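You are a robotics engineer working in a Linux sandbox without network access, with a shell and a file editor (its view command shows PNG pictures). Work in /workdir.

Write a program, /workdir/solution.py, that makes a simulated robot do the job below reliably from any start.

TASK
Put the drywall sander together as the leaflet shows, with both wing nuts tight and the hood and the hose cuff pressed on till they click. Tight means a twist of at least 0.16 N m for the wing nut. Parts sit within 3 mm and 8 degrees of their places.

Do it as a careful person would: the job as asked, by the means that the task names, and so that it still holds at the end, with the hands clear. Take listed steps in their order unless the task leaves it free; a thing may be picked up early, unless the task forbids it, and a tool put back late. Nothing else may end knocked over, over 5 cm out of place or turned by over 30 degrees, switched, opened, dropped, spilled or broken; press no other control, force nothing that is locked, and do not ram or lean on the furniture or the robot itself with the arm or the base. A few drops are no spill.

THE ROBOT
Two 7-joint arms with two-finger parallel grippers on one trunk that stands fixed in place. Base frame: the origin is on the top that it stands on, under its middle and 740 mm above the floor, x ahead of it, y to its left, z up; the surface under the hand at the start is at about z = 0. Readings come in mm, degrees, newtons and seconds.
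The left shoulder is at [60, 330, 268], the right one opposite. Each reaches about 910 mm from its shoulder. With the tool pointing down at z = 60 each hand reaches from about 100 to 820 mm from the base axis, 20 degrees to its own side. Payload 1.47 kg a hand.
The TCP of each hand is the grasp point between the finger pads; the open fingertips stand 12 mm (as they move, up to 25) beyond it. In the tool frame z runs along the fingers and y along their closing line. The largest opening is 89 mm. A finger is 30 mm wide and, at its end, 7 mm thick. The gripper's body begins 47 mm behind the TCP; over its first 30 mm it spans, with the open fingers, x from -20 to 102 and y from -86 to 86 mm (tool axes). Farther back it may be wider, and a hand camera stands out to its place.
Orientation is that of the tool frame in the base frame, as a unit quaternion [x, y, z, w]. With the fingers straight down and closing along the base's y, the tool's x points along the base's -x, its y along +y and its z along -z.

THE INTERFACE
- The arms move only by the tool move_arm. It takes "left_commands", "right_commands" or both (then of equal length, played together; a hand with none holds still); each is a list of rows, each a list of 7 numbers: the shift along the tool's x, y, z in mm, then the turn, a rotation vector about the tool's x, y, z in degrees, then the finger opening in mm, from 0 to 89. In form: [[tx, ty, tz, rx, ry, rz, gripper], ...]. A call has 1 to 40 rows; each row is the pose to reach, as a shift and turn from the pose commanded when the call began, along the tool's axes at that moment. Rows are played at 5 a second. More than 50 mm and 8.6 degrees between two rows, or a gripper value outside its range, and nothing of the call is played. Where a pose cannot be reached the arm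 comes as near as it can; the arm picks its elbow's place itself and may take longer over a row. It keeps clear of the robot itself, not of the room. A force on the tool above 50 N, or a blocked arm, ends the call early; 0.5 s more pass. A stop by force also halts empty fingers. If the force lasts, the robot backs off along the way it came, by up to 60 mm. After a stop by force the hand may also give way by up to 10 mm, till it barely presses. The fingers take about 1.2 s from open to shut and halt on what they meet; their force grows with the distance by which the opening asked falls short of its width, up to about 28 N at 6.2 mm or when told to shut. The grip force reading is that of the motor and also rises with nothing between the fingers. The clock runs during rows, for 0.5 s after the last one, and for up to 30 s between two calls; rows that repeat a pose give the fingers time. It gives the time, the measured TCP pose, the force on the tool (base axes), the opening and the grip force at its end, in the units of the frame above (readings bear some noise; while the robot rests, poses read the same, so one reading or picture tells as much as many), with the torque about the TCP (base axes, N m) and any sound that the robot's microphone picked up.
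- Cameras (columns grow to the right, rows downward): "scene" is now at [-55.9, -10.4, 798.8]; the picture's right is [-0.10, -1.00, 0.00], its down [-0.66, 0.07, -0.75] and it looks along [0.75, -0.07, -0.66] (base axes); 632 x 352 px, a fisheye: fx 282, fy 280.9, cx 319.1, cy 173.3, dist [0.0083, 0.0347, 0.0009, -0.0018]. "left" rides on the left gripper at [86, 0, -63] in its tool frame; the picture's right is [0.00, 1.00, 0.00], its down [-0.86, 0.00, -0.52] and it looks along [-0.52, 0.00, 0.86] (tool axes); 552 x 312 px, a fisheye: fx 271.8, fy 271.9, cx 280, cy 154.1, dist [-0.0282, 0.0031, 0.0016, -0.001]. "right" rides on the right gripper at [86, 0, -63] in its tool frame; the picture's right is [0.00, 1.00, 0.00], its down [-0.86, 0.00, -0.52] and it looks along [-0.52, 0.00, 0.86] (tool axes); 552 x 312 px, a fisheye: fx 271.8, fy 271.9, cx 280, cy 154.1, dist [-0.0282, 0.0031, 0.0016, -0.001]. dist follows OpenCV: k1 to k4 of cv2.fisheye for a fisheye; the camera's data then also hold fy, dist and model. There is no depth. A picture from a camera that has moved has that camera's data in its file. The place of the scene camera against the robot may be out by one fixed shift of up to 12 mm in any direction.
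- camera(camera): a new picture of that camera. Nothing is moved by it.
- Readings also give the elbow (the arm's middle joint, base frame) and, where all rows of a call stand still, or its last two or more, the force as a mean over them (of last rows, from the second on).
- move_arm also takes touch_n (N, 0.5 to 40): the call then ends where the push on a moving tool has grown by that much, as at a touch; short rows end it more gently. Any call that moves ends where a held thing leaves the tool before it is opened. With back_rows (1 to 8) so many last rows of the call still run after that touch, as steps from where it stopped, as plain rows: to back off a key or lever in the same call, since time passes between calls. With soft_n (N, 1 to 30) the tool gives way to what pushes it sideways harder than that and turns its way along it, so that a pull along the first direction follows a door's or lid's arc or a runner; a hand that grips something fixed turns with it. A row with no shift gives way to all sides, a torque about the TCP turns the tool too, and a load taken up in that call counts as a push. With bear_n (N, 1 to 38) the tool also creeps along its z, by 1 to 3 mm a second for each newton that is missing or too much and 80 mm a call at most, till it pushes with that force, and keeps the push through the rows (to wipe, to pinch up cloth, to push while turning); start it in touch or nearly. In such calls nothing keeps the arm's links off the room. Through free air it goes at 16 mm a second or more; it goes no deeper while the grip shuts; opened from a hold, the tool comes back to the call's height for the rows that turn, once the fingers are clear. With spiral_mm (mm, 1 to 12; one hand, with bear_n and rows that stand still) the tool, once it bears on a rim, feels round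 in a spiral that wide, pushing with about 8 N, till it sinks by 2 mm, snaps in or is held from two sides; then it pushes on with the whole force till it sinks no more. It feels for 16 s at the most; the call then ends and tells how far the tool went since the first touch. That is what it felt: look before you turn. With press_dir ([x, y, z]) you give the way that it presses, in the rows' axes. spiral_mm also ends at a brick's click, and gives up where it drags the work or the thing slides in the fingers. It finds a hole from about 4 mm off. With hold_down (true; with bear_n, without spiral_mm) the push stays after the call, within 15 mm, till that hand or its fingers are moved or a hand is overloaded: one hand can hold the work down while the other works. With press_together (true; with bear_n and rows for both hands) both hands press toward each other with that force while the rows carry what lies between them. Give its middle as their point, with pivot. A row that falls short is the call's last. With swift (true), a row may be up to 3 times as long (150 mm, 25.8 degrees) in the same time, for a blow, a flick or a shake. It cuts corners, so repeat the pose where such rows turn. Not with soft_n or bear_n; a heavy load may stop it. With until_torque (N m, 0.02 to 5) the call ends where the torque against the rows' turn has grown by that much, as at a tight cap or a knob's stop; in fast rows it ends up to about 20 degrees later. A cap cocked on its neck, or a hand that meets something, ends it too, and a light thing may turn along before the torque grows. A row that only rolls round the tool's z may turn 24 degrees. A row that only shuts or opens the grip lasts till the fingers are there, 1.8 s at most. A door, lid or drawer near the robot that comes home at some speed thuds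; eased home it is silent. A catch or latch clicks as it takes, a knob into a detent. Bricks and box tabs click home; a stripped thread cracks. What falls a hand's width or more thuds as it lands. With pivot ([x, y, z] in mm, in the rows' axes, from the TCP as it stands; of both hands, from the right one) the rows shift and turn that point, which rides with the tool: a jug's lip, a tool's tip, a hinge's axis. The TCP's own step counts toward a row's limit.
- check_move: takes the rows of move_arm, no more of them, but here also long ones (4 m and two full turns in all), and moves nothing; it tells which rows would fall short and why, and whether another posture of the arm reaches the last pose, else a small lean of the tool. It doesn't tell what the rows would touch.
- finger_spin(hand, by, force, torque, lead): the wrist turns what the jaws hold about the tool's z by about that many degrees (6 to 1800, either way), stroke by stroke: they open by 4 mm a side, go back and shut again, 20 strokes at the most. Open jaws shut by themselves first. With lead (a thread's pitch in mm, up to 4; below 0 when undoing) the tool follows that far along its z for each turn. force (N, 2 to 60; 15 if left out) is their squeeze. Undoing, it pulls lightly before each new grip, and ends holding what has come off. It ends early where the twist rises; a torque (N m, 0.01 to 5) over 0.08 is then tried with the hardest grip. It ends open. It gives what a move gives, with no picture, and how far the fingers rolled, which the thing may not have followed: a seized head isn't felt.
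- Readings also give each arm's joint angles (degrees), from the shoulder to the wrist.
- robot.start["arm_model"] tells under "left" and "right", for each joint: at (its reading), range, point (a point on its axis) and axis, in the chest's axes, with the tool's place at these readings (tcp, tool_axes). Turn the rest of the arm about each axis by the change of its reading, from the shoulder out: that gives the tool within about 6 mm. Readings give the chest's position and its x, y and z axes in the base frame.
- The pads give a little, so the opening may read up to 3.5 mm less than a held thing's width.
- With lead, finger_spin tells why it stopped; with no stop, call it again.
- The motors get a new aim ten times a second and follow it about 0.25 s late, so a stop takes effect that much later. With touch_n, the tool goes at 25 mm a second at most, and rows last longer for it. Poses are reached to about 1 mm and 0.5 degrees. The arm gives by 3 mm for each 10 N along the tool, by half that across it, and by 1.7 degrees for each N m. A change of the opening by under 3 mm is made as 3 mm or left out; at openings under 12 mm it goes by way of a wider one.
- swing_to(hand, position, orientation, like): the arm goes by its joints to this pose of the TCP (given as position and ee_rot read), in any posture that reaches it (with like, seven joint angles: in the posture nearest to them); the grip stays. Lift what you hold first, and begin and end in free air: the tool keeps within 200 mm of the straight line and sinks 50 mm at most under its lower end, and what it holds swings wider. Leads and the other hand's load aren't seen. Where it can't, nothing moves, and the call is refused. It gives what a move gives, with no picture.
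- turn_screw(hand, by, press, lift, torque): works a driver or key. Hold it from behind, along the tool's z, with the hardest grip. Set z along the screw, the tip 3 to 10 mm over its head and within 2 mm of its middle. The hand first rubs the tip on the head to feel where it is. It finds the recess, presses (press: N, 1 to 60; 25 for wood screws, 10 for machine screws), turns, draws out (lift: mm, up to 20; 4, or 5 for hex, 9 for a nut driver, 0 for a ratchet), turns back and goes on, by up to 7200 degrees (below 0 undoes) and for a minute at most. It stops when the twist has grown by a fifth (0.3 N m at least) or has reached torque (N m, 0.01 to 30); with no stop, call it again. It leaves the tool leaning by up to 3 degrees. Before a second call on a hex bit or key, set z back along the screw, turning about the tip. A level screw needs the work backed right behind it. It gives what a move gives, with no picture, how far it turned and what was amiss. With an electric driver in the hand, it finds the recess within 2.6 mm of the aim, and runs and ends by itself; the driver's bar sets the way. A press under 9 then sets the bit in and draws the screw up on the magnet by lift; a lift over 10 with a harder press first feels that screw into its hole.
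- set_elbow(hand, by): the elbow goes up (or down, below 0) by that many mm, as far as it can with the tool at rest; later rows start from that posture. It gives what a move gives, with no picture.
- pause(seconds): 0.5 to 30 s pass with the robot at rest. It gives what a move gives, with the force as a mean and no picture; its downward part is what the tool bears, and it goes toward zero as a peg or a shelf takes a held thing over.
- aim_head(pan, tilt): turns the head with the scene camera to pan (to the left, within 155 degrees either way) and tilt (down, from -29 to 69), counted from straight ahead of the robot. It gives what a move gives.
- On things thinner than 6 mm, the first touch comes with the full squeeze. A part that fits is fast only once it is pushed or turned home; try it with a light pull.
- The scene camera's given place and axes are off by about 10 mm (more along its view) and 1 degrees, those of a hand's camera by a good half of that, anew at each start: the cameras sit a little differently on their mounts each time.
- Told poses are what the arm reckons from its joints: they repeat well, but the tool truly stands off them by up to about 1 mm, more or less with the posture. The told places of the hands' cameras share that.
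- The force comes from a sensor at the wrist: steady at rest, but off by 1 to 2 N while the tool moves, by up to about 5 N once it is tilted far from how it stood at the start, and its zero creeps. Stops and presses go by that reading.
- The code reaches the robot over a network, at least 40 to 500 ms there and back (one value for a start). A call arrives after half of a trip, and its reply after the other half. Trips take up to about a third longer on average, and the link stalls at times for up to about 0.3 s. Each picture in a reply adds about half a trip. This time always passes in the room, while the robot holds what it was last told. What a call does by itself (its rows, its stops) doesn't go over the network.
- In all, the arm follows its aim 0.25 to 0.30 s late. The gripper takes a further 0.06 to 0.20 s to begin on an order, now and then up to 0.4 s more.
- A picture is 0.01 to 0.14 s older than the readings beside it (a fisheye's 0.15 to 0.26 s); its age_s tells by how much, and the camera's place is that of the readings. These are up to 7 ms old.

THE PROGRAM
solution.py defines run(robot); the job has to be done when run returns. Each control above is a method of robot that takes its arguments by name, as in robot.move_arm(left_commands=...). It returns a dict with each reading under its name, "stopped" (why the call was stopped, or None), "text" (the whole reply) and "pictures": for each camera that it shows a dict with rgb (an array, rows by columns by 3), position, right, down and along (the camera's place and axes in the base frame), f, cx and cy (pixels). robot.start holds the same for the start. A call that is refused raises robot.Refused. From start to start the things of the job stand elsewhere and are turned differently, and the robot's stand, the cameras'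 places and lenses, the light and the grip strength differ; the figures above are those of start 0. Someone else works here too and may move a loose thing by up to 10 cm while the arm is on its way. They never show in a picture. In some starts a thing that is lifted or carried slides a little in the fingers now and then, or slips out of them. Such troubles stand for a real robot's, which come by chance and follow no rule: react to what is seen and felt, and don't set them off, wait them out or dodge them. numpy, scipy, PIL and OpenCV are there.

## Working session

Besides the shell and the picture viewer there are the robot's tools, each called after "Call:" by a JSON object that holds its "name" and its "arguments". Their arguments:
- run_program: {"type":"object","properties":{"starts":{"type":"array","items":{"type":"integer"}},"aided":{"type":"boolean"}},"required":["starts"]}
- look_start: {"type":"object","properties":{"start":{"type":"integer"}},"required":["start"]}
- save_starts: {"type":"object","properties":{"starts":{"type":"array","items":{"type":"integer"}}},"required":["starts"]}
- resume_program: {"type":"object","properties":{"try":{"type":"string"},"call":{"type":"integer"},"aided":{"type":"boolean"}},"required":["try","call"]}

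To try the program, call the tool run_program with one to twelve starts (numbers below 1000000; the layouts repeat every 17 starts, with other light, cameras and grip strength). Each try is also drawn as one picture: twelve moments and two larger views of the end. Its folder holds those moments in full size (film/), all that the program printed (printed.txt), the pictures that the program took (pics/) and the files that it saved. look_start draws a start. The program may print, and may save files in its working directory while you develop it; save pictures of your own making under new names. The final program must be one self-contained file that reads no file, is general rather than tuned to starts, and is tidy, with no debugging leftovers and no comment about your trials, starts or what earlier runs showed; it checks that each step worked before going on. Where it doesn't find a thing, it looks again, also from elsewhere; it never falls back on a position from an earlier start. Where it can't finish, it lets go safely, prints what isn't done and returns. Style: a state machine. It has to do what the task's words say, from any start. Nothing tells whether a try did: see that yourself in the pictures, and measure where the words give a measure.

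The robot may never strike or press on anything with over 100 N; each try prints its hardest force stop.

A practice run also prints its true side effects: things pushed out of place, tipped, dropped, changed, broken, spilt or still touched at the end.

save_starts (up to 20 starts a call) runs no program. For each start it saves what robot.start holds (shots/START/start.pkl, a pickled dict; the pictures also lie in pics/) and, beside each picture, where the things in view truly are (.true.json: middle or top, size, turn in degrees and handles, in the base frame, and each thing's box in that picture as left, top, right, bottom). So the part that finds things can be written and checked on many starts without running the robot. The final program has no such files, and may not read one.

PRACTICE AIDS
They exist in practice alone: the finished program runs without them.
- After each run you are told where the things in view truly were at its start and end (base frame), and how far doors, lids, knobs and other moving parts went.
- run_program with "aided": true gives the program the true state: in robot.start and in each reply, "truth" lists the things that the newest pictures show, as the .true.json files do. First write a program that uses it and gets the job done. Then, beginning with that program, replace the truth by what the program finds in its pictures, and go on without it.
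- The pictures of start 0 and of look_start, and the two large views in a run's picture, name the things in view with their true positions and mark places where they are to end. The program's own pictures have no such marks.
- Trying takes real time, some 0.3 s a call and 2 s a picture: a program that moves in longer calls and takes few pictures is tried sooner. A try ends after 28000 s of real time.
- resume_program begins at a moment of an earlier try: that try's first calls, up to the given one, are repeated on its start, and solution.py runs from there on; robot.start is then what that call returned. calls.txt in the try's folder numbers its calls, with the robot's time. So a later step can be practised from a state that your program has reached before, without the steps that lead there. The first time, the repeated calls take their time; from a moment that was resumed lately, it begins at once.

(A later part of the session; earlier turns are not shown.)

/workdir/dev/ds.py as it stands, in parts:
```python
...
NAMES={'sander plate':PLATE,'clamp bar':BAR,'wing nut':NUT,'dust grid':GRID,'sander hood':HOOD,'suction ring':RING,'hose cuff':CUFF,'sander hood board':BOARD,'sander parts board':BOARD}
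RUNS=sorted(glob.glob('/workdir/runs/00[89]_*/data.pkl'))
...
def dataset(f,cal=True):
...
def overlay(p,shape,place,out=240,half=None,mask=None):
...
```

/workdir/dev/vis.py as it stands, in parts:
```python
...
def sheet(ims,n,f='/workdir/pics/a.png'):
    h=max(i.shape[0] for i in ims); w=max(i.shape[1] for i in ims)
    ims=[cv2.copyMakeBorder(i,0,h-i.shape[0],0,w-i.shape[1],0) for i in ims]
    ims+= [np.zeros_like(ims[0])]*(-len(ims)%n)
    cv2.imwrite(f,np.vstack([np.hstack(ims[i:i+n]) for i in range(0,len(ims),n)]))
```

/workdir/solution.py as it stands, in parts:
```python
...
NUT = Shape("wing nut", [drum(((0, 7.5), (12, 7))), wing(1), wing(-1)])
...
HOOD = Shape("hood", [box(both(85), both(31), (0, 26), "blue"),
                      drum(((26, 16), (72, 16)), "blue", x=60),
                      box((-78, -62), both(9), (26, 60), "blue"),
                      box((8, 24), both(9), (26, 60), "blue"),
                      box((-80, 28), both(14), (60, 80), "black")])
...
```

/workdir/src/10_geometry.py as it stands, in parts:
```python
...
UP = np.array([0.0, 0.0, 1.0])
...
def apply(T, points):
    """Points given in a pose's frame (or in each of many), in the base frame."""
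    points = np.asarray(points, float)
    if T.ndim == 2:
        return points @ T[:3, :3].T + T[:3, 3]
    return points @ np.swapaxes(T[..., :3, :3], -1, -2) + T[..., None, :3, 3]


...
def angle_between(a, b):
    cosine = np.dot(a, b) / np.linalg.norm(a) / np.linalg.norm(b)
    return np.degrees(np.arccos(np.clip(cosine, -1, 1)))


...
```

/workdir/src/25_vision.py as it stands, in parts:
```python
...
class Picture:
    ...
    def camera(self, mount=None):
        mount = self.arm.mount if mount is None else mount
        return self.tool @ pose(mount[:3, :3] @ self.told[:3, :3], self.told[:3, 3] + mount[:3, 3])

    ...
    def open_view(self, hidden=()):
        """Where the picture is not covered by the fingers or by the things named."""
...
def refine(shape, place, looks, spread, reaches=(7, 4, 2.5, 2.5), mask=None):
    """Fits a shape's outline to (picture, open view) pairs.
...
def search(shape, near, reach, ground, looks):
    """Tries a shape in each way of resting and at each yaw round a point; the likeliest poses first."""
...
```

```bash
cd /workdir/dev; cat >> ds.py <<'E'
def pairs(P,T):
    Q=[p for p in P if p.tag not in('plate','survey')]
    for a,b in zip(Q[::2],Q[1::2]):
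        shape=[s for s in NAMES.values() if s.name==a.tag][0]
        c=a.camera()
        t=min([t for t in T if NAMES.get(t['name']) is shape],key=lambda t:angle_between(np.array(t['centre'])-c[:3,3],c[:3,2]))
        yield shape,t,[a,b]
def fitall(shape,t,pp,reach=20):
    looks=[(p,p.open_view()) for p in pp]
    ground=0 if shape is NUT and t['centre'][2]<11 else 6
    H=search(shape,t['centre'],reach,ground,looks)
    sp=[20,20,2,8,8,15]
    R=[refine(shape,h[1],looks,sp) for h in H[:3]]
    return max(R,key=lambda r:r.match),H[0][0]
E
python3 - <<'E'
from ds import *
import time
ims={}; fits=[]
for f in RUNS:
    P,T,arms,plate=dataset(f)
    for shape,t,pp in pairs(P,T):
        t0=time.time(); r,sc=fitall(shape,t,pp)
        if shape is NUT or r.match<0.85 or shape is HOOD:
            print(f[18:25],shape.name,'%.2f %.2f'%(sc,r.match),apply(r.place,shape.middle)-t['centre'],'tilt %.0f/%d'%(angle_between(r.place[:3,2],UP),t['tilt']),'%.1fs'%(time.time()-t0))
        ims.setdefault(shape.name,[]).extend([overlay(p,shape,r.place,200 if shape is NUT else 300) for p in pp])
sheet(ims['wing nut'],8)
sheet(ims['hood'][:2]+ims['hood'][4:6]+ims['hood'][8:10]+ims['hose cuff'][:4]+ims['dust grid'][:2]+ims['suction ring'][2:4]+ims['clamp bar'][:1],5,'../pics/b.png')
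E
```

```text
start0/ clamp bar 0.79 0.52 [ 0.06 -5.45 10.97] tilt 90/0 0.1s
start0/ clamp bar 0.81 0.00 [-0.81  0.83  0.62] tilt 2/0 0.1s
start0/ suction ring -0.11 0.24 [-32.2   17.55  11.27] tilt 93/0 0.1s
start0/ wing nut 0.82 0.45 [-0.18  0.91 -0.4 ] tilt 90/90 0.4s
start0/ wing nut 0.80 0.81 [-0.33  1.37  1.03] tilt 89/90 0.4s
start0/ hose cuff 0.51 0.34 [ 1.18  2.51 -0.46] tilt 87/94 0.2s
start0/ hood 0.70 0.31 [-2.64  0.54  0.01] tilt 5/0 0.3s
start16 clamp bar 0.80 0.59 [ 1.23 -6.03  9.68] tilt 88/0 0.1s
start16 clamp bar 0.75 0.40 [ 0.82 -0.27  2.68] tilt 21/0 0.1s
start16 suction ring 0.27 0.19 [ 9.92  2.46 12.96] tilt 84/0 0.1s
start16 wing nut 0.69 0.67 [-0.93 -0.75  1.48] tilt 80/80 0.4s
start16 wing nut 0.73 0.47 [ 0.82 -1.04 -0.1 ] tilt 91/90 0.4s
start16 hose cuff 0.18 0.40 [ 1.14 -0.61 -1.14] tilt 3/0 0.2s
start16 hood 0.79 0.66 [ 1.17  4.53 -1.78] tilt 1/0 0.3s
start12 clamp bar 0.82 0.62 [ 1.01 -0.31  0.78] tilt 3/0 0.1s
start12 clamp bar 0.81 0.49 [ 0.56 -6.62 10.07] tilt 98/0 0.1s
start12 suction ring 0.32 0.45 [ 0.21 -0.76 -2.  ] tilt 3/0 0.1s
start12 wing nut 0.69 0.70 [ 0.43 -0.99  0.  ] tilt 93/90 0.4s
start12 wing nut 0.80 0.79 [ 1.84 -0.75  0.17] tilt 94/90 0.4s
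start12 hose cuff 0.46 0.44 [2.98 0.92 0.33] tilt 78/94 0.2s
start12 dust grid 0.76 0.79 [0.94 0.58 1.87] tilt 0/0 0.1s
start12 hood 0.71 0.47 [-0.38 -0.04 -1.72] tilt 108/108 0.3s
start2/ clamp bar 0.76 0.58 [ 0.39 -0.59  0.36] tilt 5/0 0.1s
start2/ clamp bar 0.78 0.51 [ 1.45 -7.2   8.96] tilt 98/0 0.1s
start2/ suction ring 0.29 0.22 [ 8.77  1.58 11.68] tilt 79/0 0.1s
start2/ wing nut 0.79 0.85 [ 0.51 -0.73  0.16] tilt 89/83 0.4s
start2/ wing nut 0.82 0.69 [ 1.17 -1.31  0.1 ] tilt 96/90 0.4s
start2/ hose cuff 0.56 0.26 [-1.51  0.6  -1.3 ] tilt 93/94 0.2s
start2/ dust grid 0.90 0.53 [0.2  1.12 3.11] tilt 1/0 0.1s
start2/ hood 0.57 0.17 [ 8.65  2.06 -1.23] tilt 5/0 0.3s
start3/ clamp bar 0.78 0.46 [ 1.59 -5.42 11.18] tilt 92/0 0.1s
start3/ clamp bar 0.77 0.50 [-0.65 -5.12  9.54] tilt 96/0 0.1s
start3/ suction ring 0.40 0.25 [-0.58  0.32 -1.68] tilt 4/0 0.1s
start3/ wing nut 0.76 0.75 [-0.37  0.34  1.45] tilt 91/85 0.4s
start3/ wing nut 0.79 0.85 [ 1.8  -1.35  0.32] tilt 93/90 0.4s
start3/ hose cuff -0.37 0.06 [-22.98  31.17 -10.1 ] tilt 98/0 0.2s
start3/ hood 0.73 0.42 [ 0.92 -1.67 -2.18] tilt 111/108 0.3s
start7/ clamp bar 0.78 0.76 [-0.37 -1.83 -1.28] tilt 2/0 0.1s
start7/ clamp bar 0.79 0.00 [ 0.02 -1.4   0.49] tilt 1/0 0.1s
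start7/ suction ring 0.36 0.19 [  2.66 -11.26  12.69] tilt 94/0 0.1s
start7/ wing nut 0.76 0.47 [-1.54 -1.33  0.58] tilt 90/82 0.4s
start7/ wing nut 0.77 0.62 [-0.44 -1.79  0.81] tilt 94/90 0.4s
start7/ hose cuff 0.14 0.37 [ 0.69 -0.45 -1.06] tilt 3/0 0.2s
start7/ hood 0.66 0.10 [-1.83 -0.05  1.16] tilt 6/0 0.3s
start8/ clamp bar 0.78 0.43 [ 2.44 -4.33 10.62] tilt 97/0 0.1s
start8/ clamp bar 0.78 0.58 [ 3.64 -5.85 10.24] tilt 93/0 0.1s
start8/ suction ring 0.41 0.36 [ 0.39  1.54 -0.58] tilt 2/0 0.1s
start8/ wing nut 0.81 0.70 [0.23 1.8  0.1 ] tilt 96/90 0.4s
start8/ wing nut 0.79 0.88 [-0.3   1.22  1.46] tilt 98/90 0.4s
start8/ hose cuff 0.37 0.29 [ 2.97  0.6  -0.88] tilt 88/94 0.2s
start8/ hood 0.79 0.45 [ 0.5   0.8  -2.24] tilt 110/108 0.3s
```

View /workdir/pics/a.png

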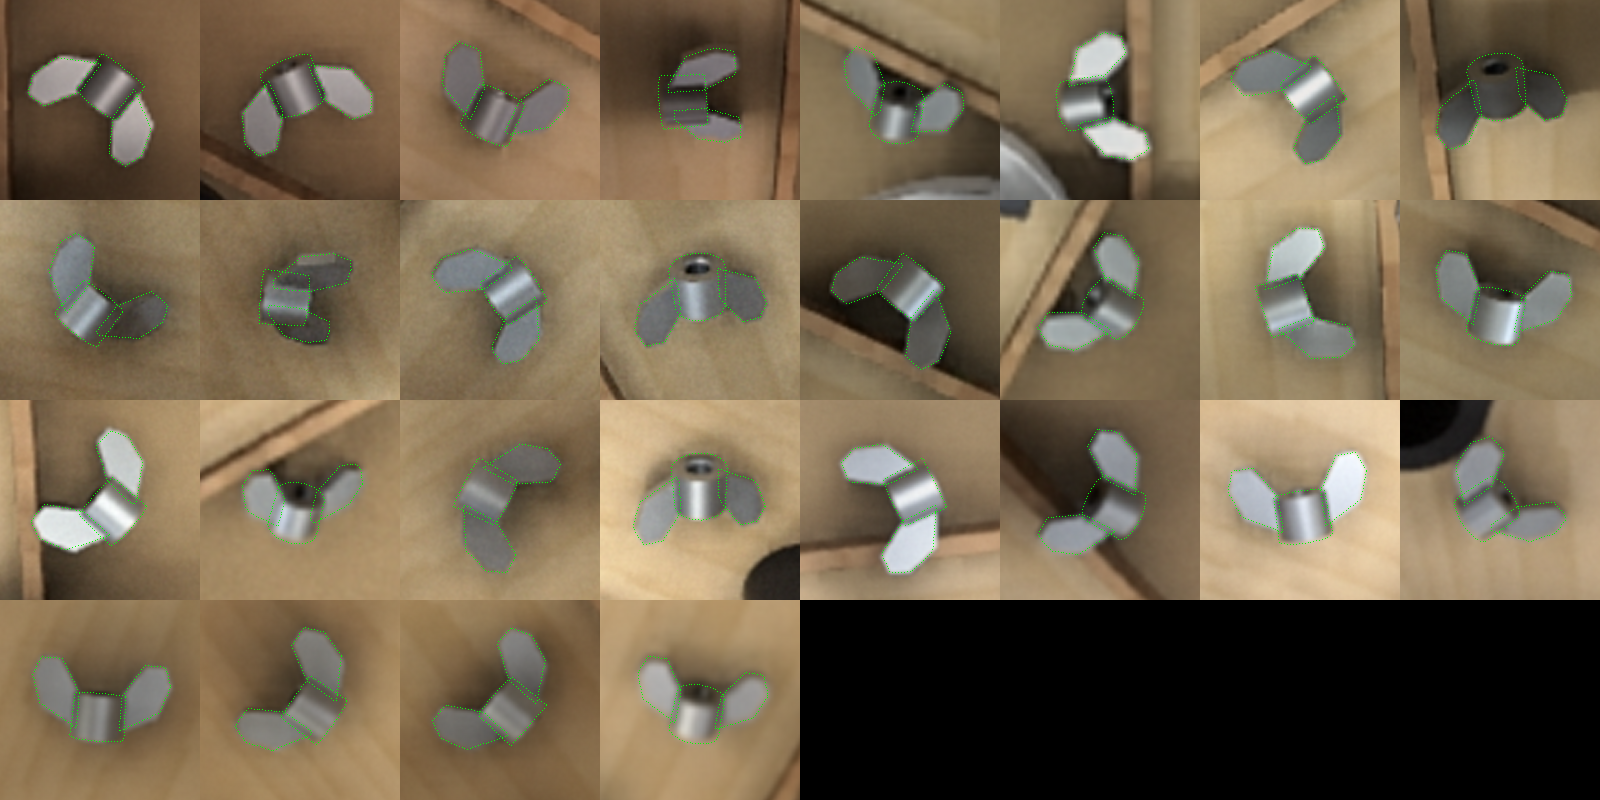

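View /workdir/pics/b.png

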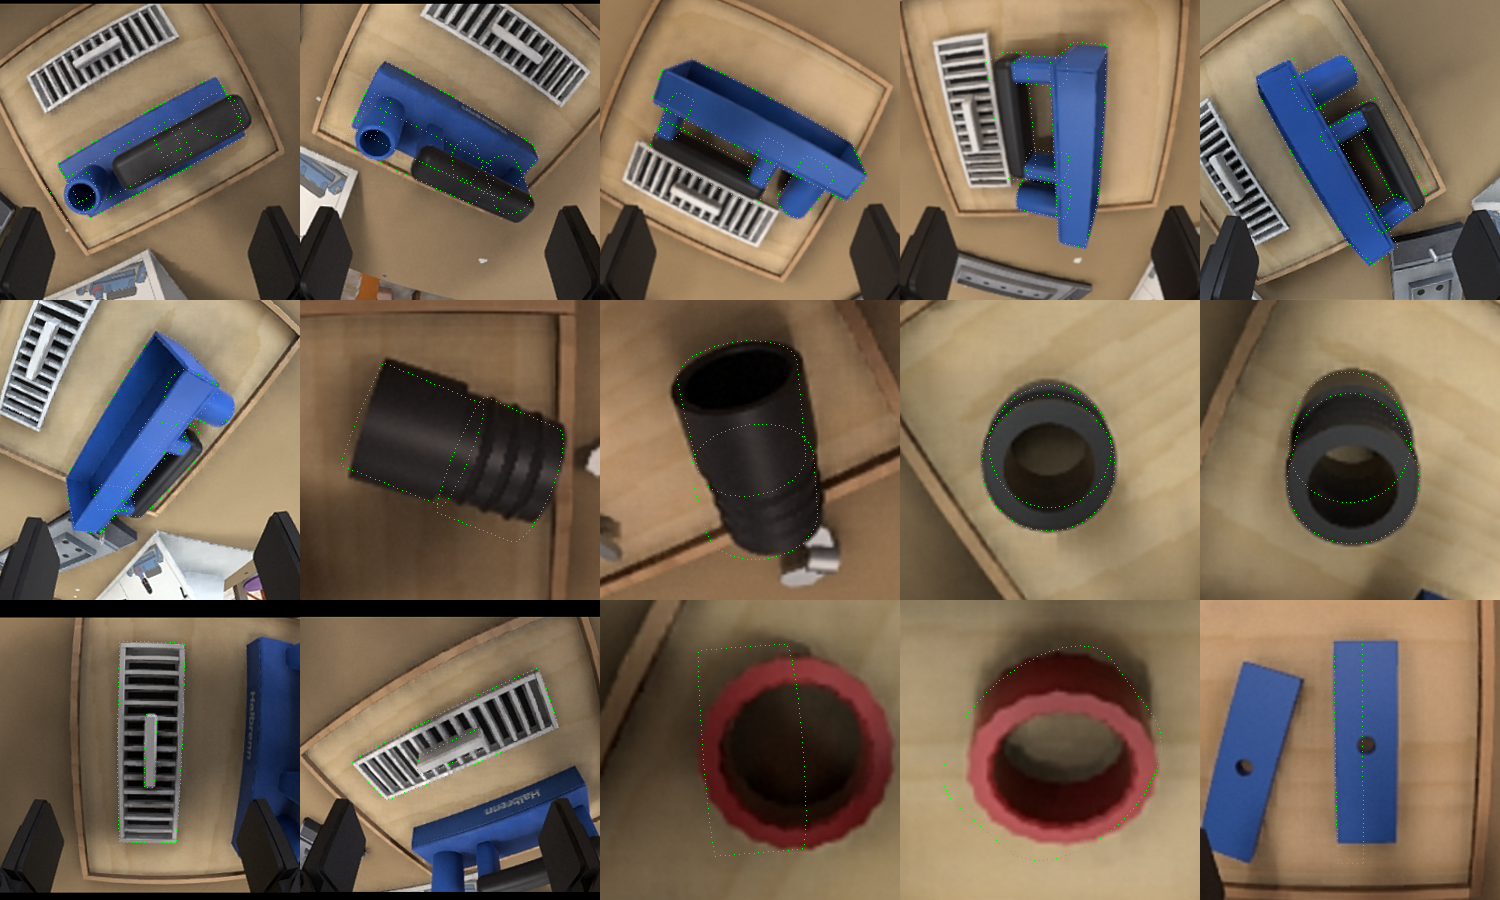

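```bash
cd /workdir; ls; wc -l src/* dev/*; cat src/10_geometry.py src/20_parts.py
```

```text
dev
pics
runs
shots
solution.py
src
start0
  153 src/10_geometry.py
   97 src/20_parts.py
  275 src/25_vision.py
  373 src/30_arms.py
   43 dev/cal0.py
    1 dev/cal_r.npy
   47 dev/collect.py
   43 dev/ds.py
   25 dev/e1.py
   32 dev/kin0.py
   43 dev/lib0.py
   39 dev/mock.py
   31 dev/vis.py
 1202 total
"""Assembles the drywall sander as its leaflet shows.

Order of work: clamp bars, wing nuts, dust grid, hood, suction ring, hose cuff.
Parts are found by fitting their outlines to the hand cameras' pictures, stood
upright where they lie on their side, and fitted by feel. Lengths are in mm,
angles in degrees, and a pose is a 4 x 4 matrix in the base frame.
"""
import itertools

import cv2
import numpy as np
from scipy.optimize import least_squares
from scipy.spatial.transform import Rotation

UP = np.array([0.0, 0.0, 1.0])


class Setback(Exception):
    """A step did not work out; the state machine looks again and retries."""


# ---------------------------------------------------------------- geometry

def pose(turn=None, at=(0, 0, 0)):
    out = np.eye(4)
    if turn is not None:
        out[:3, :3] = turn
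    out[:3, 3] = at
    return out


def shift(x=0.0, y=0.0, z=0.0):
    return pose(None, (x, y, z))


def spin(x=0.0, y=0.0, z=0.0):
    return pose(Rotation.from_rotvec([x, y, z], degrees=True).as_matrix())


def inverse(T):
    return pose(T[:3, :3].T, -T[:3, :3].T @ T[:3, 3])


def apply(T, points):
    """Points given in a pose's frame (or in each of many), in the base frame."""
    points = np.asarray(points, float)
    if T.ndim == 2:
        return points @ T[:3, :3].T + T[:3, 3]
    return points @ np.swapaxes(T[..., :3, :3], -1, -2) + T[..., None, :3, 3]


def turn_vector(T):
    return Rotation.from_matrix(T[..., :3, :3]).as_rotvec(degrees=True)


def gap(A, B):
    """Distance and angle between two poses."""
    step = inverse(A) @ B
    return np.linalg.norm(step[:3, 3]), np.linalg.norm(turn_vector(step))


def angle_between(a, b):
    cosine = np.dot(a, b) / np.linalg.norm(a) / np.linalg.norm(b)
    return np.degrees(np.arccos(np.clip(cosine, -1, 1)))


def heading(vector):
    return np.degrees(np.arctan2(vector[1], vector[0]))


def wrap(angle, period=360.0):
    return (angle + period / 2) % period - period / 2


def lean_of(axis):
    """The turn vector that takes the vertical to this axis."""
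    across = np.cross(UP, axis)
    size = np.linalg.norm(across)
    return across / size * angle_between(UP, axis) if size > 1e-9 else np.zeros(3)


def about(point, turn):
    return shift(*point) @ turn @ shift(*-np.asarray(point, float))


FINGERS_DOWN = spin(y=180)


def tool_pose(at, yaw, pitch=0.0):
    """Fingers down, the camera looking towards yaw; a pitch below 0 lifts the camera."""
    return shift(*at) @ spin(z=yaw) @ spin(y=-pitch) @ FINGERS_DOWN


def tool_angles(T):
    """A tool's orientation as its lean off the vertical and the yaw that is left."""
    lean = lean_of(-T[:3, 2])
    return lean, heading(-(spin(*-lean) @ T)[:3, 0])


def tool_line(A, B, extra_yaw=0.0, step=40.0, turn=8.0):
    """Evenly spaced tool poses from A (left out) to B."""
    (lean_a, yaw_a), (lean_b, yaw_b) = tool_angles(A), tool_angles(B)
    yaw = wrap(yaw_b - yaw_a) + extra_yaw
    sweep = np.hypot(yaw, np.linalg.norm(lean_b - lean_a))
    count = int(np.ceil(max(np.linalg.norm(B[:3, 3] - A[:3, 3]) / step, sweep / turn, 1)))
    while True:
        part = np.linspace(0, 1, count + 1)[:, None]
        turns = (Rotation.from_rotvec(lean_a + part * (lean_b - lean_a), degrees=True)
                 * Rotation.from_rotvec((yaw_a + part * yaw) * UP, degrees=True))
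        if np.degrees((turns[:-1].inv() * turns[1:]).magnitude().max()) <= turn + 0.01:
            break
        count += 1
    line = np.tile(np.eye(4), (count + 1, 1, 1))
    line[:, :3, :3] = turns.as_matrix() @ FINGERS_DOWN[:3, :3]
    line[:, :3, 3] = A[:3, 3] + part * (B[:3, 3] - A[:3, 3])
    return list(line[1:])


class Solid:
    """A convex piece: its corners, and the box or cylinder round them."""

    def __init__(self, corners, colour="grey", rounded=False):
        self.corners = np.array(corners, float)
        self.colour = colour
        low, high = self.corners.min(0), self.corners.max(0)
        self.middle, self.half = (low + high) / 2, (high - low) / 2
        self.rounded = rounded

    def distance(self, points):
        offset = np.abs(points - self.middle)
        if self.rounded:
            radial = np.hypot(offset[..., 0], offset[..., 1]) - self.half[0]
            beyond = np.stack([radial, offset[..., 2] - self.half[2]], -1)
        else:
            beyond = offset - self.half
        return np.linalg.norm(np.maximum(beyond, 0), axis=-1) + np.minimum(beyond.max(-1), 0)


def box(x, y, z, colour="grey"):
    return Solid(list(itertools.product(x, y, z)), colour)


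def drum(profile, colour="grey", x=0.0, y=0.0):
    """A round piece from (height, radius) pairs."""
    angles = np.linspace(0, 2 * np.pi, 24, endpoint=False)
    corners = [(x + r * np.cos(a), y + r * np.sin(a), z) for z, r in profile for a in angles]
    return Solid(corners, colour, rounded=True)


def both(size):
    return (-size, size)


# ---------------------------------------------------------------- the parts

PLATE_TOP = 14.0
STUD_X, STUD_TOP = 120.0, 34.0
PLATE_HOLES = np.array([(x, y, PLATE_TOP) for x in range(-60, 61, 30) for y in both(12)], float)
HALF_TURN, FULL_TURN = range(0, 180, 10), range(0, 360, 12)
BOARD_HALF, BOARD_FLOOR, BOARD_RIM = (125.0, 120.0), 6.0, 12.0


class Shape:
    """A rigid thing as convex solids; upright, its origin lies in the middle of its foot."""

    def __init__(self, name, solids, mask=None, rests=()):
        self.name, self.solids, self.mask, self.rests = name, solids, mask, rests
        self.corners = np.vstack([solid.corners for solid in solids])
        self.middle = (self.corners.min(0) + self.corners.max(0)) / 2
        self.radius = np.linalg.norm(self.corners - self.middle, axis=1).max()
        spread = [solid.middle + solid.half * np.array(cell) * ((0.8, 0.8, 1) if solid.rounded else 1)
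                  for solid in solids for cell in itertools.product((-1, 0, 1), repeat=3)]
        self.balls = np.c_[np.array(spread), np.ones(len(spread))]

    def distance(self, points):
        return np.min([solid.distance(points) for solid in self.solids], 0)

    def resting(self, turn, at, ground):
        """The pose in which the shape, turned so, lies on the ground with its middle over a point."""
        middle = apply(turn, self.middle)
        return shift(at[0] - middle[0], at[1] - middle[1], ground - apply(turn, self.corners)[:, 2].min()) @ turn


def wing(side):
    outline = ((6, 2.5), (16.5, 8.5), (19, 16), (17, 21), (11.5, 21), (6, 12))
    return Solid([(x, side * y, z) for x in both(1.5) for y, z in outline])


PLATE = Shape("plate", [box(both(140), both(45), (0, PLATE_TOP)),
                        box(both(82), both(28), (PLATE_TOP, 22))]
              + [drum(((PLATE_TOP, 3), (STUD_TOP, 3)), x=x) for x in both(STUD_X)],
              "untanned", [(spin(), HALF_TURN)])
BAR = Shape("clamp bar", [box(both(13), both(43), (0, 10), "blue")], "blue",
            [(spin(), HALF_TURN), (spin(y=90), HALF_TURN)])
NUT = Shape("wing nut", [drum(((0, 7.5), (12, 7))), wing(1), wing(-1)], "grey",
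            [(spin(), HALF_TURN)] + [(spin(y=90) @ spin(z=roll), FULL_TURN) for roll in (-19, 0, 19)])
GRID = Shape("dust grid", [box(both(77), both(23), (0, 6)), box(both(24), both(3.5), (6, 21))], "grey",
             [(spin(), HALF_TURN)])
HOOD = Shape("hood", [box(both(85), both(31), (0, 26), "blue"),
                      drum(((26, 16), (72, 16)), "blue", x=60),
                      box((-78, -62), both(9), (26, 60), "blue"),
                      box((8, 24), both(9), (26, 60), "blue"),
                      box((-80, 28), both(14), (60, 80), "black")], "hood",
             [(spin(x=roll), FULL_TURN) for roll in (0, 108, -108)])
RING = Shape("suction ring", [drum(((0, 21.5), (18, 21.5)), "red")], "red",
             [(spin(), [0]), (spin(y=90), HALF_TURN)])
CUFF = Shape("hose cuff", [drum(((0, 20), (26, 20)), "black"), drum(((26, 17.5), (60, 17.5)), "black")], "black",
             [(spin(), [0]), (spin(y=180), [0]), (spin(y=94), FULL_TURN)])
BOARD = Shape("board", [box(both(BOARD_HALF[0]), both(BOARD_HALF[1]), (0, BOARD_FLOOR))]
              + [box(s * (BOARD_HALF[0] - np.array([0, 5])), both(BOARD_HALF[1]), (0, BOARD_RIM)) for s in both(1)]
              + [box(both(BOARD_HALF[0]), s * (BOARD_HALF[1] - np.array([0, 5])), (0, BOARD_RIM)) for s in both(1)])
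LEAFLET_LEAN = 27.0
LEAFLET = Shape("leaflet", [box((0, 140), both(212), (-70, 300))])
ARM_BASE = Shape("arm base", [drum(((0, 64), (14, 64))), drum(((0, 48), (200, 48)))])
COLUMN = Shape("column", [drum(((0, 60), (150, 60))), drum(((150, 45), (900, 45)), x=-15)])


class Thing:
    def __init__(self, shape, place):
        self.shape, self.place = shape, place

    @property
    def middle(self):
        return apply(self.place, self.shape.middle)


class Room:
    """What stands on the table, for keeping clear of it."""

    def __init__(self, shoulders):
        self.things = [Thing(COLUMN, shift())] + [Thing(ARM_BASE, shift(*at[:2])) for at in shoulders]

    def all(self, shape):
        return [thing for thing in self.things if thing.shape is shape]

    def clearance(self, balls, without=(), table=True):
        """Least distance of each set of balls (sets x balls x 4) from the table and the things."""
        centres, radii = balls[..., :3], balls[..., 3]
        least = (centres[..., 2] - radii).min(-1) if table else np.full(len(balls), 1e3)
        for thing in self.things:
            if thing.place is None or thing in without:
                continue
            near = np.linalg.norm(centres - thing.middle, axis=-1) - radii < thing.shape.radius + 40
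            if near.any():
                distance = np.full(radii.shape, 40.0)
                distance[near] = thing.shape.distance(apply(inverse(thing.place), centres[near])) - radii[near]
                least = np.minimum(least, distance.min(-1))
        return least
```

```bash
cd /workdir; cat src/25_vision.py
```

```text
# ---------------------------------------------------------------- seeing

def ramp(value, zero, one):
    return np.clip((value - zero) / (one - zero), 0, 1).astype(np.float32)


def sample(image, pixels):
    pixels = np.asarray(pixels, np.float32)
    return cv2.remap(image, pixels[..., 0], pixels[..., 1], cv2.INTER_LINEAR, borderValue=0)


class Picture:
    """A hand camera's picture, with its geometry and its colour masks."""

    def __init__(self, data, arm):
        self.data, self.arm = data, arm
        self.tool, self.opening = arm.tool, arm.width
        axes = np.array([data["right"], data["down"], data["along"]], float).T
        self.told = inverse(self.tool) @ pose(Rotation.from_matrix(axes).as_matrix(), data["position"])
        self.rgb = np.asarray(data["rgb"], np.float32)
        self.size = self.rgb.shape[1::-1]
        self.lit = cv2.erode((cv2.blur(self.rgb.max(2), (5, 5)) > 6).astype(np.uint8), np.ones((7, 7)))
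        self.masks = self.colour_masks()

    def colour_masks(self):
        """Soft masks, judged against the tan of the table so that a colour cast drops out."""
        red, green, blue = np.moveaxis(np.log(cv2.GaussianBlur(self.rgb, (0, 0), 0.7) + 6), 2, 0)
        warmth, redness = red - blue, red - green
        tan = (warmth > 0.25) & (warmth < 0.9) & (redness > 0.1 * warmth) & (redness < 0.6 * warmth) & (green > 4)
        if tan.sum() < 500:
            tan = self.lit > 0
        warmth, redness = warmth - np.median(warmth[tan]), redness - np.median(redness[tan])
        light = green - np.median(green[tan])
        self.light, self.redness, self.warmth = light, redness, warmth
        masks = {"blue": ramp(warmth, -0.65, -1.05), "red": ramp(redness, 0.25, 0.65)}
        masks["black"] = ramp(light, -0.45, -0.85) * ramp(warmth, -0.05, -0.25) * (1 - masks["blue"])
        masks["untanned"] = ramp(warmth, -0.13, -0.31)
        masks["grey"] = masks["untanned"] * (1 - masks["blue"])
        masks["hood"] = np.clip(masks["blue"] + masks["black"], 0, 1)
        return masks

    def camera(self, mount=None):
        mount = self.arm.mount if mount is None else mount
        return self.tool @ pose(mount[:3, :3] @ self.told[:3, :3], self.told[:3, 3] + mount[:3, 3])

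    @property
    def eye(self):
        return self.camera()[:3, 3]

    def project(self, points, mount=None):
        x, y, z = np.moveaxis(apply(inverse(self.camera(mount)), points), -1, 0)
        off = np.hypot(x, y) + 1e-9
        angle = np.minimum(np.arctan2(off, z), 1.5)
        bent = angle * np.polyval([*self.data["dist"][::-1], 1], angle ** 2) / off
        return np.stack([self.data["cx"] + self.data["f"] * bent * x, self.data["cy"] + self.data["fy"] * bent * y], -1)

    def open_view(self, hidden=()):
        """Where the picture is not covered by the fingers or by the things named."""
        view = self.lit.copy()
        covers = [(self.tool, solid) for solid in finger_solids(self.opening)]
        for place, solid in covers + [(thing.place, solid) for thing in hidden for solid in thing.shape.solids]:
            corners = apply(place, solid.corners)
            if apply(inverse(self.camera()), corners)[:, 2].max() > 20:
                pixels = self.project(np.vstack([corners, (corners + np.roll(corners, 1, 0)) / 2]))
                cv2.fillConvexPoly(view, cv2.convexHull(pixels.round().astype(np.int32)), 0)
        margin = 5 if self.arm.calibrated else 25
        return cv2.erode(view, np.ones((margin, margin))).astype(np.float32)

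    def shows(self, point, margin=20):
        pixel = self.project(point)
        return np.all(pixel > margin) and np.all(pixel < np.array(self.size) - margin)


class Chart:
    """A level plane as a raster, onto which pictures and outlines are cast."""

    def __init__(self, middle, half, scale, yaw=0.0):
        self.frame, self.scale = shift(*middle) @ spin(z=yaw), scale
        self.reach = np.ceil(np.array(half, float) * scale).astype(int)
        self.shape = tuple(2 * self.reach[::-1] + 1)

    def points(self, cells):
        flat = (np.asarray(cells, float) - self.reach) / self.scale
        return apply(self.frame, np.concatenate([flat, np.zeros(flat.shape[:-1] + (1,))], -1))

    def cells(self, points, eye=None):
        """Where points fall on the chart, straight down or as seen from an eye."""
        local = apply(inverse(self.frame), points)
        if eye is not None:
            eye = apply(inverse(self.frame), eye)
            local = eye + (local - eye) * eye[2] / np.maximum(eye[2] - local[..., 2:], 0.1 * eye[2])
        return local[..., :2] * self.scale + self.reach

    def pixels(self, picture):
        return picture.project(self.points(np.moveaxis(np.indices(self.shape)[::-1], 0, -1)))

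    def shadow(self, solids, place, eye):
        image = np.zeros(self.shape, np.uint8)
        for solid in solids:
            hull = cv2.convexHull((self.cells(apply(place, solid.corners), eye) * 16).astype(np.int32))
            cv2.fillConvexPoly(image, hull, 1, shift=4)
        return image


def contour(solids, place, picture, spacing):
    """Points on a shape's outline as a picture sees it (in the shape's frame), with outward normals."""
    eye = picture.eye
    corners = [apply(place, solid.corners) for solid in solids]
    along = np.vstack(corners).mean(0) - eye
    along /= np.linalg.norm(along)
    right = np.cross(picture.camera()[:3, 1], along)
    axes = np.array([right, np.cross(along, right)]) / np.linalg.norm(right)

    def flat(points):
        return (points - eye) @ axes.T / np.maximum((points - eye) @ along, 1)[:, None]

    rims = [points[cv2.convexHull(flat(points).astype(np.float32), returnPoints=False)[:, 0]] for points in corners]
    found, ahead = [], []
    for rim in rims:
        loop = np.vstack([rim, rim[:1]])
        run = np.r_[0, np.cumsum(np.linalg.norm(np.diff(flat(loop), axis=0), axis=1))]
        marks = np.arange(0.3, run[-1] * np.linalg.norm(rim.mean(0) - eye) / spacing)
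        marks *= spacing / np.linalg.norm(rim.mean(0) - eye)
        here, next_ = (np.stack([np.interp(marks + d, run, loop[:, k]) for k in range(3)], 1) for d in (0, 1e-4))
        keep = np.ones(len(here), bool)
        for other in rims:
            if other is not rim:
                a = flat(other)
                edge = np.roll(a, -1, 0) - a
                offset = flat(here)[:, None] - a
                side = (edge[:, 0] * offset[..., 1] - edge[:, 1] * offset[..., 0]) / np.linalg.norm(edge, axis=1)
                keep &= side.min(1) < -0.003
        found.append(here[keep])
        ahead.append(next_[keep])
    found, ahead = np.vstack(found), np.vstack(ahead)
    tangent = picture.project(ahead) - picture.project(found)
    tangent /= np.linalg.norm(tangent, axis=1, keepdims=True) + 1e-12
    return apply(inverse(place), found), np.c_[tangent[:, 1], -tangent[:, 0]]


def edge_search(mask, view, pixels, normals, reach):
    """How far along each normal the mask ends, and how clean that edge is (0 to 1)."""
    steps = np.arange(-reach - 2.5, reach + 3, 0.5)
    probes = pixels[:, None] + steps[:, None] * normals[:, None]
    profile = sample(mask, probes)
    total = np.c_[np.zeros(len(profile)), np.cumsum(profile, 1)]
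    inner, outer = total[:, 5:-5] - total[:, :-10], total[:, 10:] - total[:, 5:-5]
    places = steps[4:-5] + 0.25
    best = (np.arange(len(profile)), ((inner - outer) / 5 - 0.25 * (places / reach) ** 2).argmax(1))
    first = best[1]
    high, low = profile[best[0], first], profile[best[0], first + 9]
    share = ((inner + outer)[best] / 10 - low) / np.maximum(high - low, 0.2)
    visible = sample(view, probes)[best[0][:, None], first[:, None] + np.array([0, 9])].min(1) > 0.99
    return places[first] + 5 * np.clip(share - 0.5, -0.3, 0.3), np.clip(high - low, 0, 1) * visible, visible


class Sighting:
    """A pose fitted to pictures; `match` is the share of the outline that lies on clean edges."""

    def __init__(self, place, match):
        self.place, self.match = place, match


def refine(shape, place, looks, spread, reaches=(7, 4, 2.5, 2.5), mask=None):
    """Fits a shape's outline to (picture, open view) pairs.

    spread: how far the pose may stray, as x, y, z and three turns in the shape's own axes.
    """
    start = place
    spacing = max(shape.radius / 25, 1.2)

    def posed(x):
        return shift(*x[:3]) @ start @ about(shape.middle, spin(*x[3:6]))

    x, match = np.zeros(6 + len(looks)), 0.0
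    weights = 1 / np.r_[spread, np.full(len(looks), 0.6)]
    for reach in reaches:
        edges, good, seen = [], 0, 0
        for index, (picture, view) in enumerate(looks):
            points, normals = contour(shape.solids, posed(x), picture, spacing)
            pixels = picture.project(apply(posed(x), points))
            offset, clean, visible = edge_search(picture.masks[mask or shape.mask], view, pixels, normals, reach)
            edges.append((picture, points, normals, pixels + offset[:, None] * normals, clean * (clean > 0.3)))
            good += np.sum((clean > 0.4) & (np.abs(offset - x[6 + index]) < 1.3))
            seen += max(visible.sum(), 0.4 * len(points))
        match = good / max(seen, 1)

        def misfit(x):
            place = posed(x)
            return np.concatenate([
                (np.sum((target - picture.project(apply(place, points))) * normals, 1) + x[6 + index]) * clean
                for index, (picture, points, normals, target, clean) in enumerate(edges)])

        for _ in range(3):
            error = misfit(x)
            slope = np.array([misfit(x + 0.01 * unit) - error for unit in np.eye(len(x))]).T / 0.01
            trust = 0.3 / (1 + (error / (0.3 * reach)) ** 2)
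            x -= np.linalg.solve(slope.T @ (trust[:, None] * slope) + np.diag(weights ** 2),
                                 slope.T @ (trust * error) + weights ** 2 * x)
    return Sighting(posed(x), match)


def search(shape, near, reach, ground, looks):
    """Tries a shape in each way of resting and at each yaw round a point; the likeliest poses first."""
    scale = min(40 / shape.radius, 1.6)
    size = 1.5 * shape.radius + 0.6 * shape.corners[:, 2].max() + 8
    middle = (near[0], near[1], ground)
    small, large = Chart(middle, (size, size), scale), Chart(middle, (size + reach, size + reach), scale)
    votes = []
    for picture, view in looks:
        pixels = large.pixels(picture)
        votes.append(sample((2 * picture.masks[shape.mask] - 1) * view, pixels))
    band = np.ones((9, 9), np.uint8)
    found = []
    for rest, yaws in shape.rests:
        for yaw in yaws:
            place = shape.resting(spin(z=yaw) @ rest, near, ground)
            score = 0
            for (picture, _), vote in zip(looks, votes):
                inside = small.shadow(shape.solids, place, picture.eye)
                template = (2.0 * inside - cv2.dilate(inside, band)).astype(np.float32)
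                score = score + cv2.matchTemplate(vote, template, cv2.TM_CCORR) / max(np.abs(template).sum(), 1)
            _, best, _, cell = cv2.minMaxLoc(score)
            found.append((best / len(looks), shift(*(np.array(cell) - large.reach + small.reach) / scale) @ place))
    return sorted(found, key=lambda item: -item[0])


def find_holes(picture, plate):
    """Pixels of the plate's ten dark holes, as (hole index, pixel) pairs."""
    chart = Chart(apply(plate, (0, 0, PLATE_TOP)), (90, 42), 3.0, heading(plate[:3, 0]))
    pixels = chart.pixels(picture)
    light, view = sample(picture.light, pixels), sample(picture.open_view(), pixels)
    radius = np.hypot(*np.mgrid[-24:25, -24:25]) / chart.scale
    disc, rim = radius < 4, (radius > 6) & (radius < 7.5)
    darkness = cv2.filter2D(light, -1, rim / rim.sum() - disc / disc.sum()) * (cv2.erode(view, np.ones((41, 41))) > 0.99)
    expected = chart.cells(apply(plate, PLATE_HOLES)).round().astype(int)
    loose = cv2.dilate(darkness, np.ones((13, 13)))
    x, y = (np.arange(-36, 37),) * 2
    total = sum(loose[np.ix_(v + y, u + x)] for u, v in expected)
    offset = np.array(cv2.minMaxLoc(cv2.GaussianBlur(total, (0, 0), 3))[3]) - 36
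    holes = []
    for index, (u, v) in enumerate(expected + offset):
        _, best, _, cell = cv2.minMaxLoc(darkness[v - 14:v + 15, u - 14:u + 15])
        u, v = np.array(cell) + (u - 14, v - 14)
        patch = np.exp(light[v - 24:v + 25, u - 24:u + 25])
        if best > 0.3 and patch.shape == disc.shape:
            inside, outside = np.median(patch[disc]), np.median(patch[rim])
            weight = ramp(patch, 0.7 * outside + 0.3 * inside, 0.3 * outside + 0.7 * inside) * (radius < 7)
            if abs(weight.sum() / chart.scale ** 2 / (np.pi * 25) - 1) < 0.25 and weight[rim].mean() < 0.1:
                moments = cv2.moments(weight)
                centre = np.array([moments["m10"], moments["m01"]]) / moments["m00"] + (u - 24, v - 24)
                holes.append((index, picture.project(chart.points(centre))))
    return holes


def fit_holes(pictures, plate, calibrate=False):
    """The plate's pose from its holes, and with `calibrate` the camera's place on the hand too."""
    seen = [(picture, holes) for picture in pictures for holes in [find_holes(picture, plate)] if len(holes) >= 5]
    if len(seen) < (3 if calibrate else 1):
        return None

    def unpack(x):
        mount = shift(*x[3:6]) @ spin(*x[6:9]) if calibrate else None
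        return shift(*x[:2]) @ plate @ spin(z=x[2]), mount

    def misfit(x):
        place, mount = unpack(x)
        errors = [picture.project(apply(place, PLATE_HOLES[[i for i, _ in holes]]), mount) - [p for _, p in holes]
                  for picture, holes in seen]
        return np.r_[np.concatenate(errors).ravel(), x[3:6] / 12, x[6:9] / 1.0]

    fit = least_squares(misfit, np.zeros(9 if calibrate else 3), loss="soft_l1", f_scale=0.7)
    return *unpack(fit.x), np.sqrt(np.mean(fit.fun ** 2))
```

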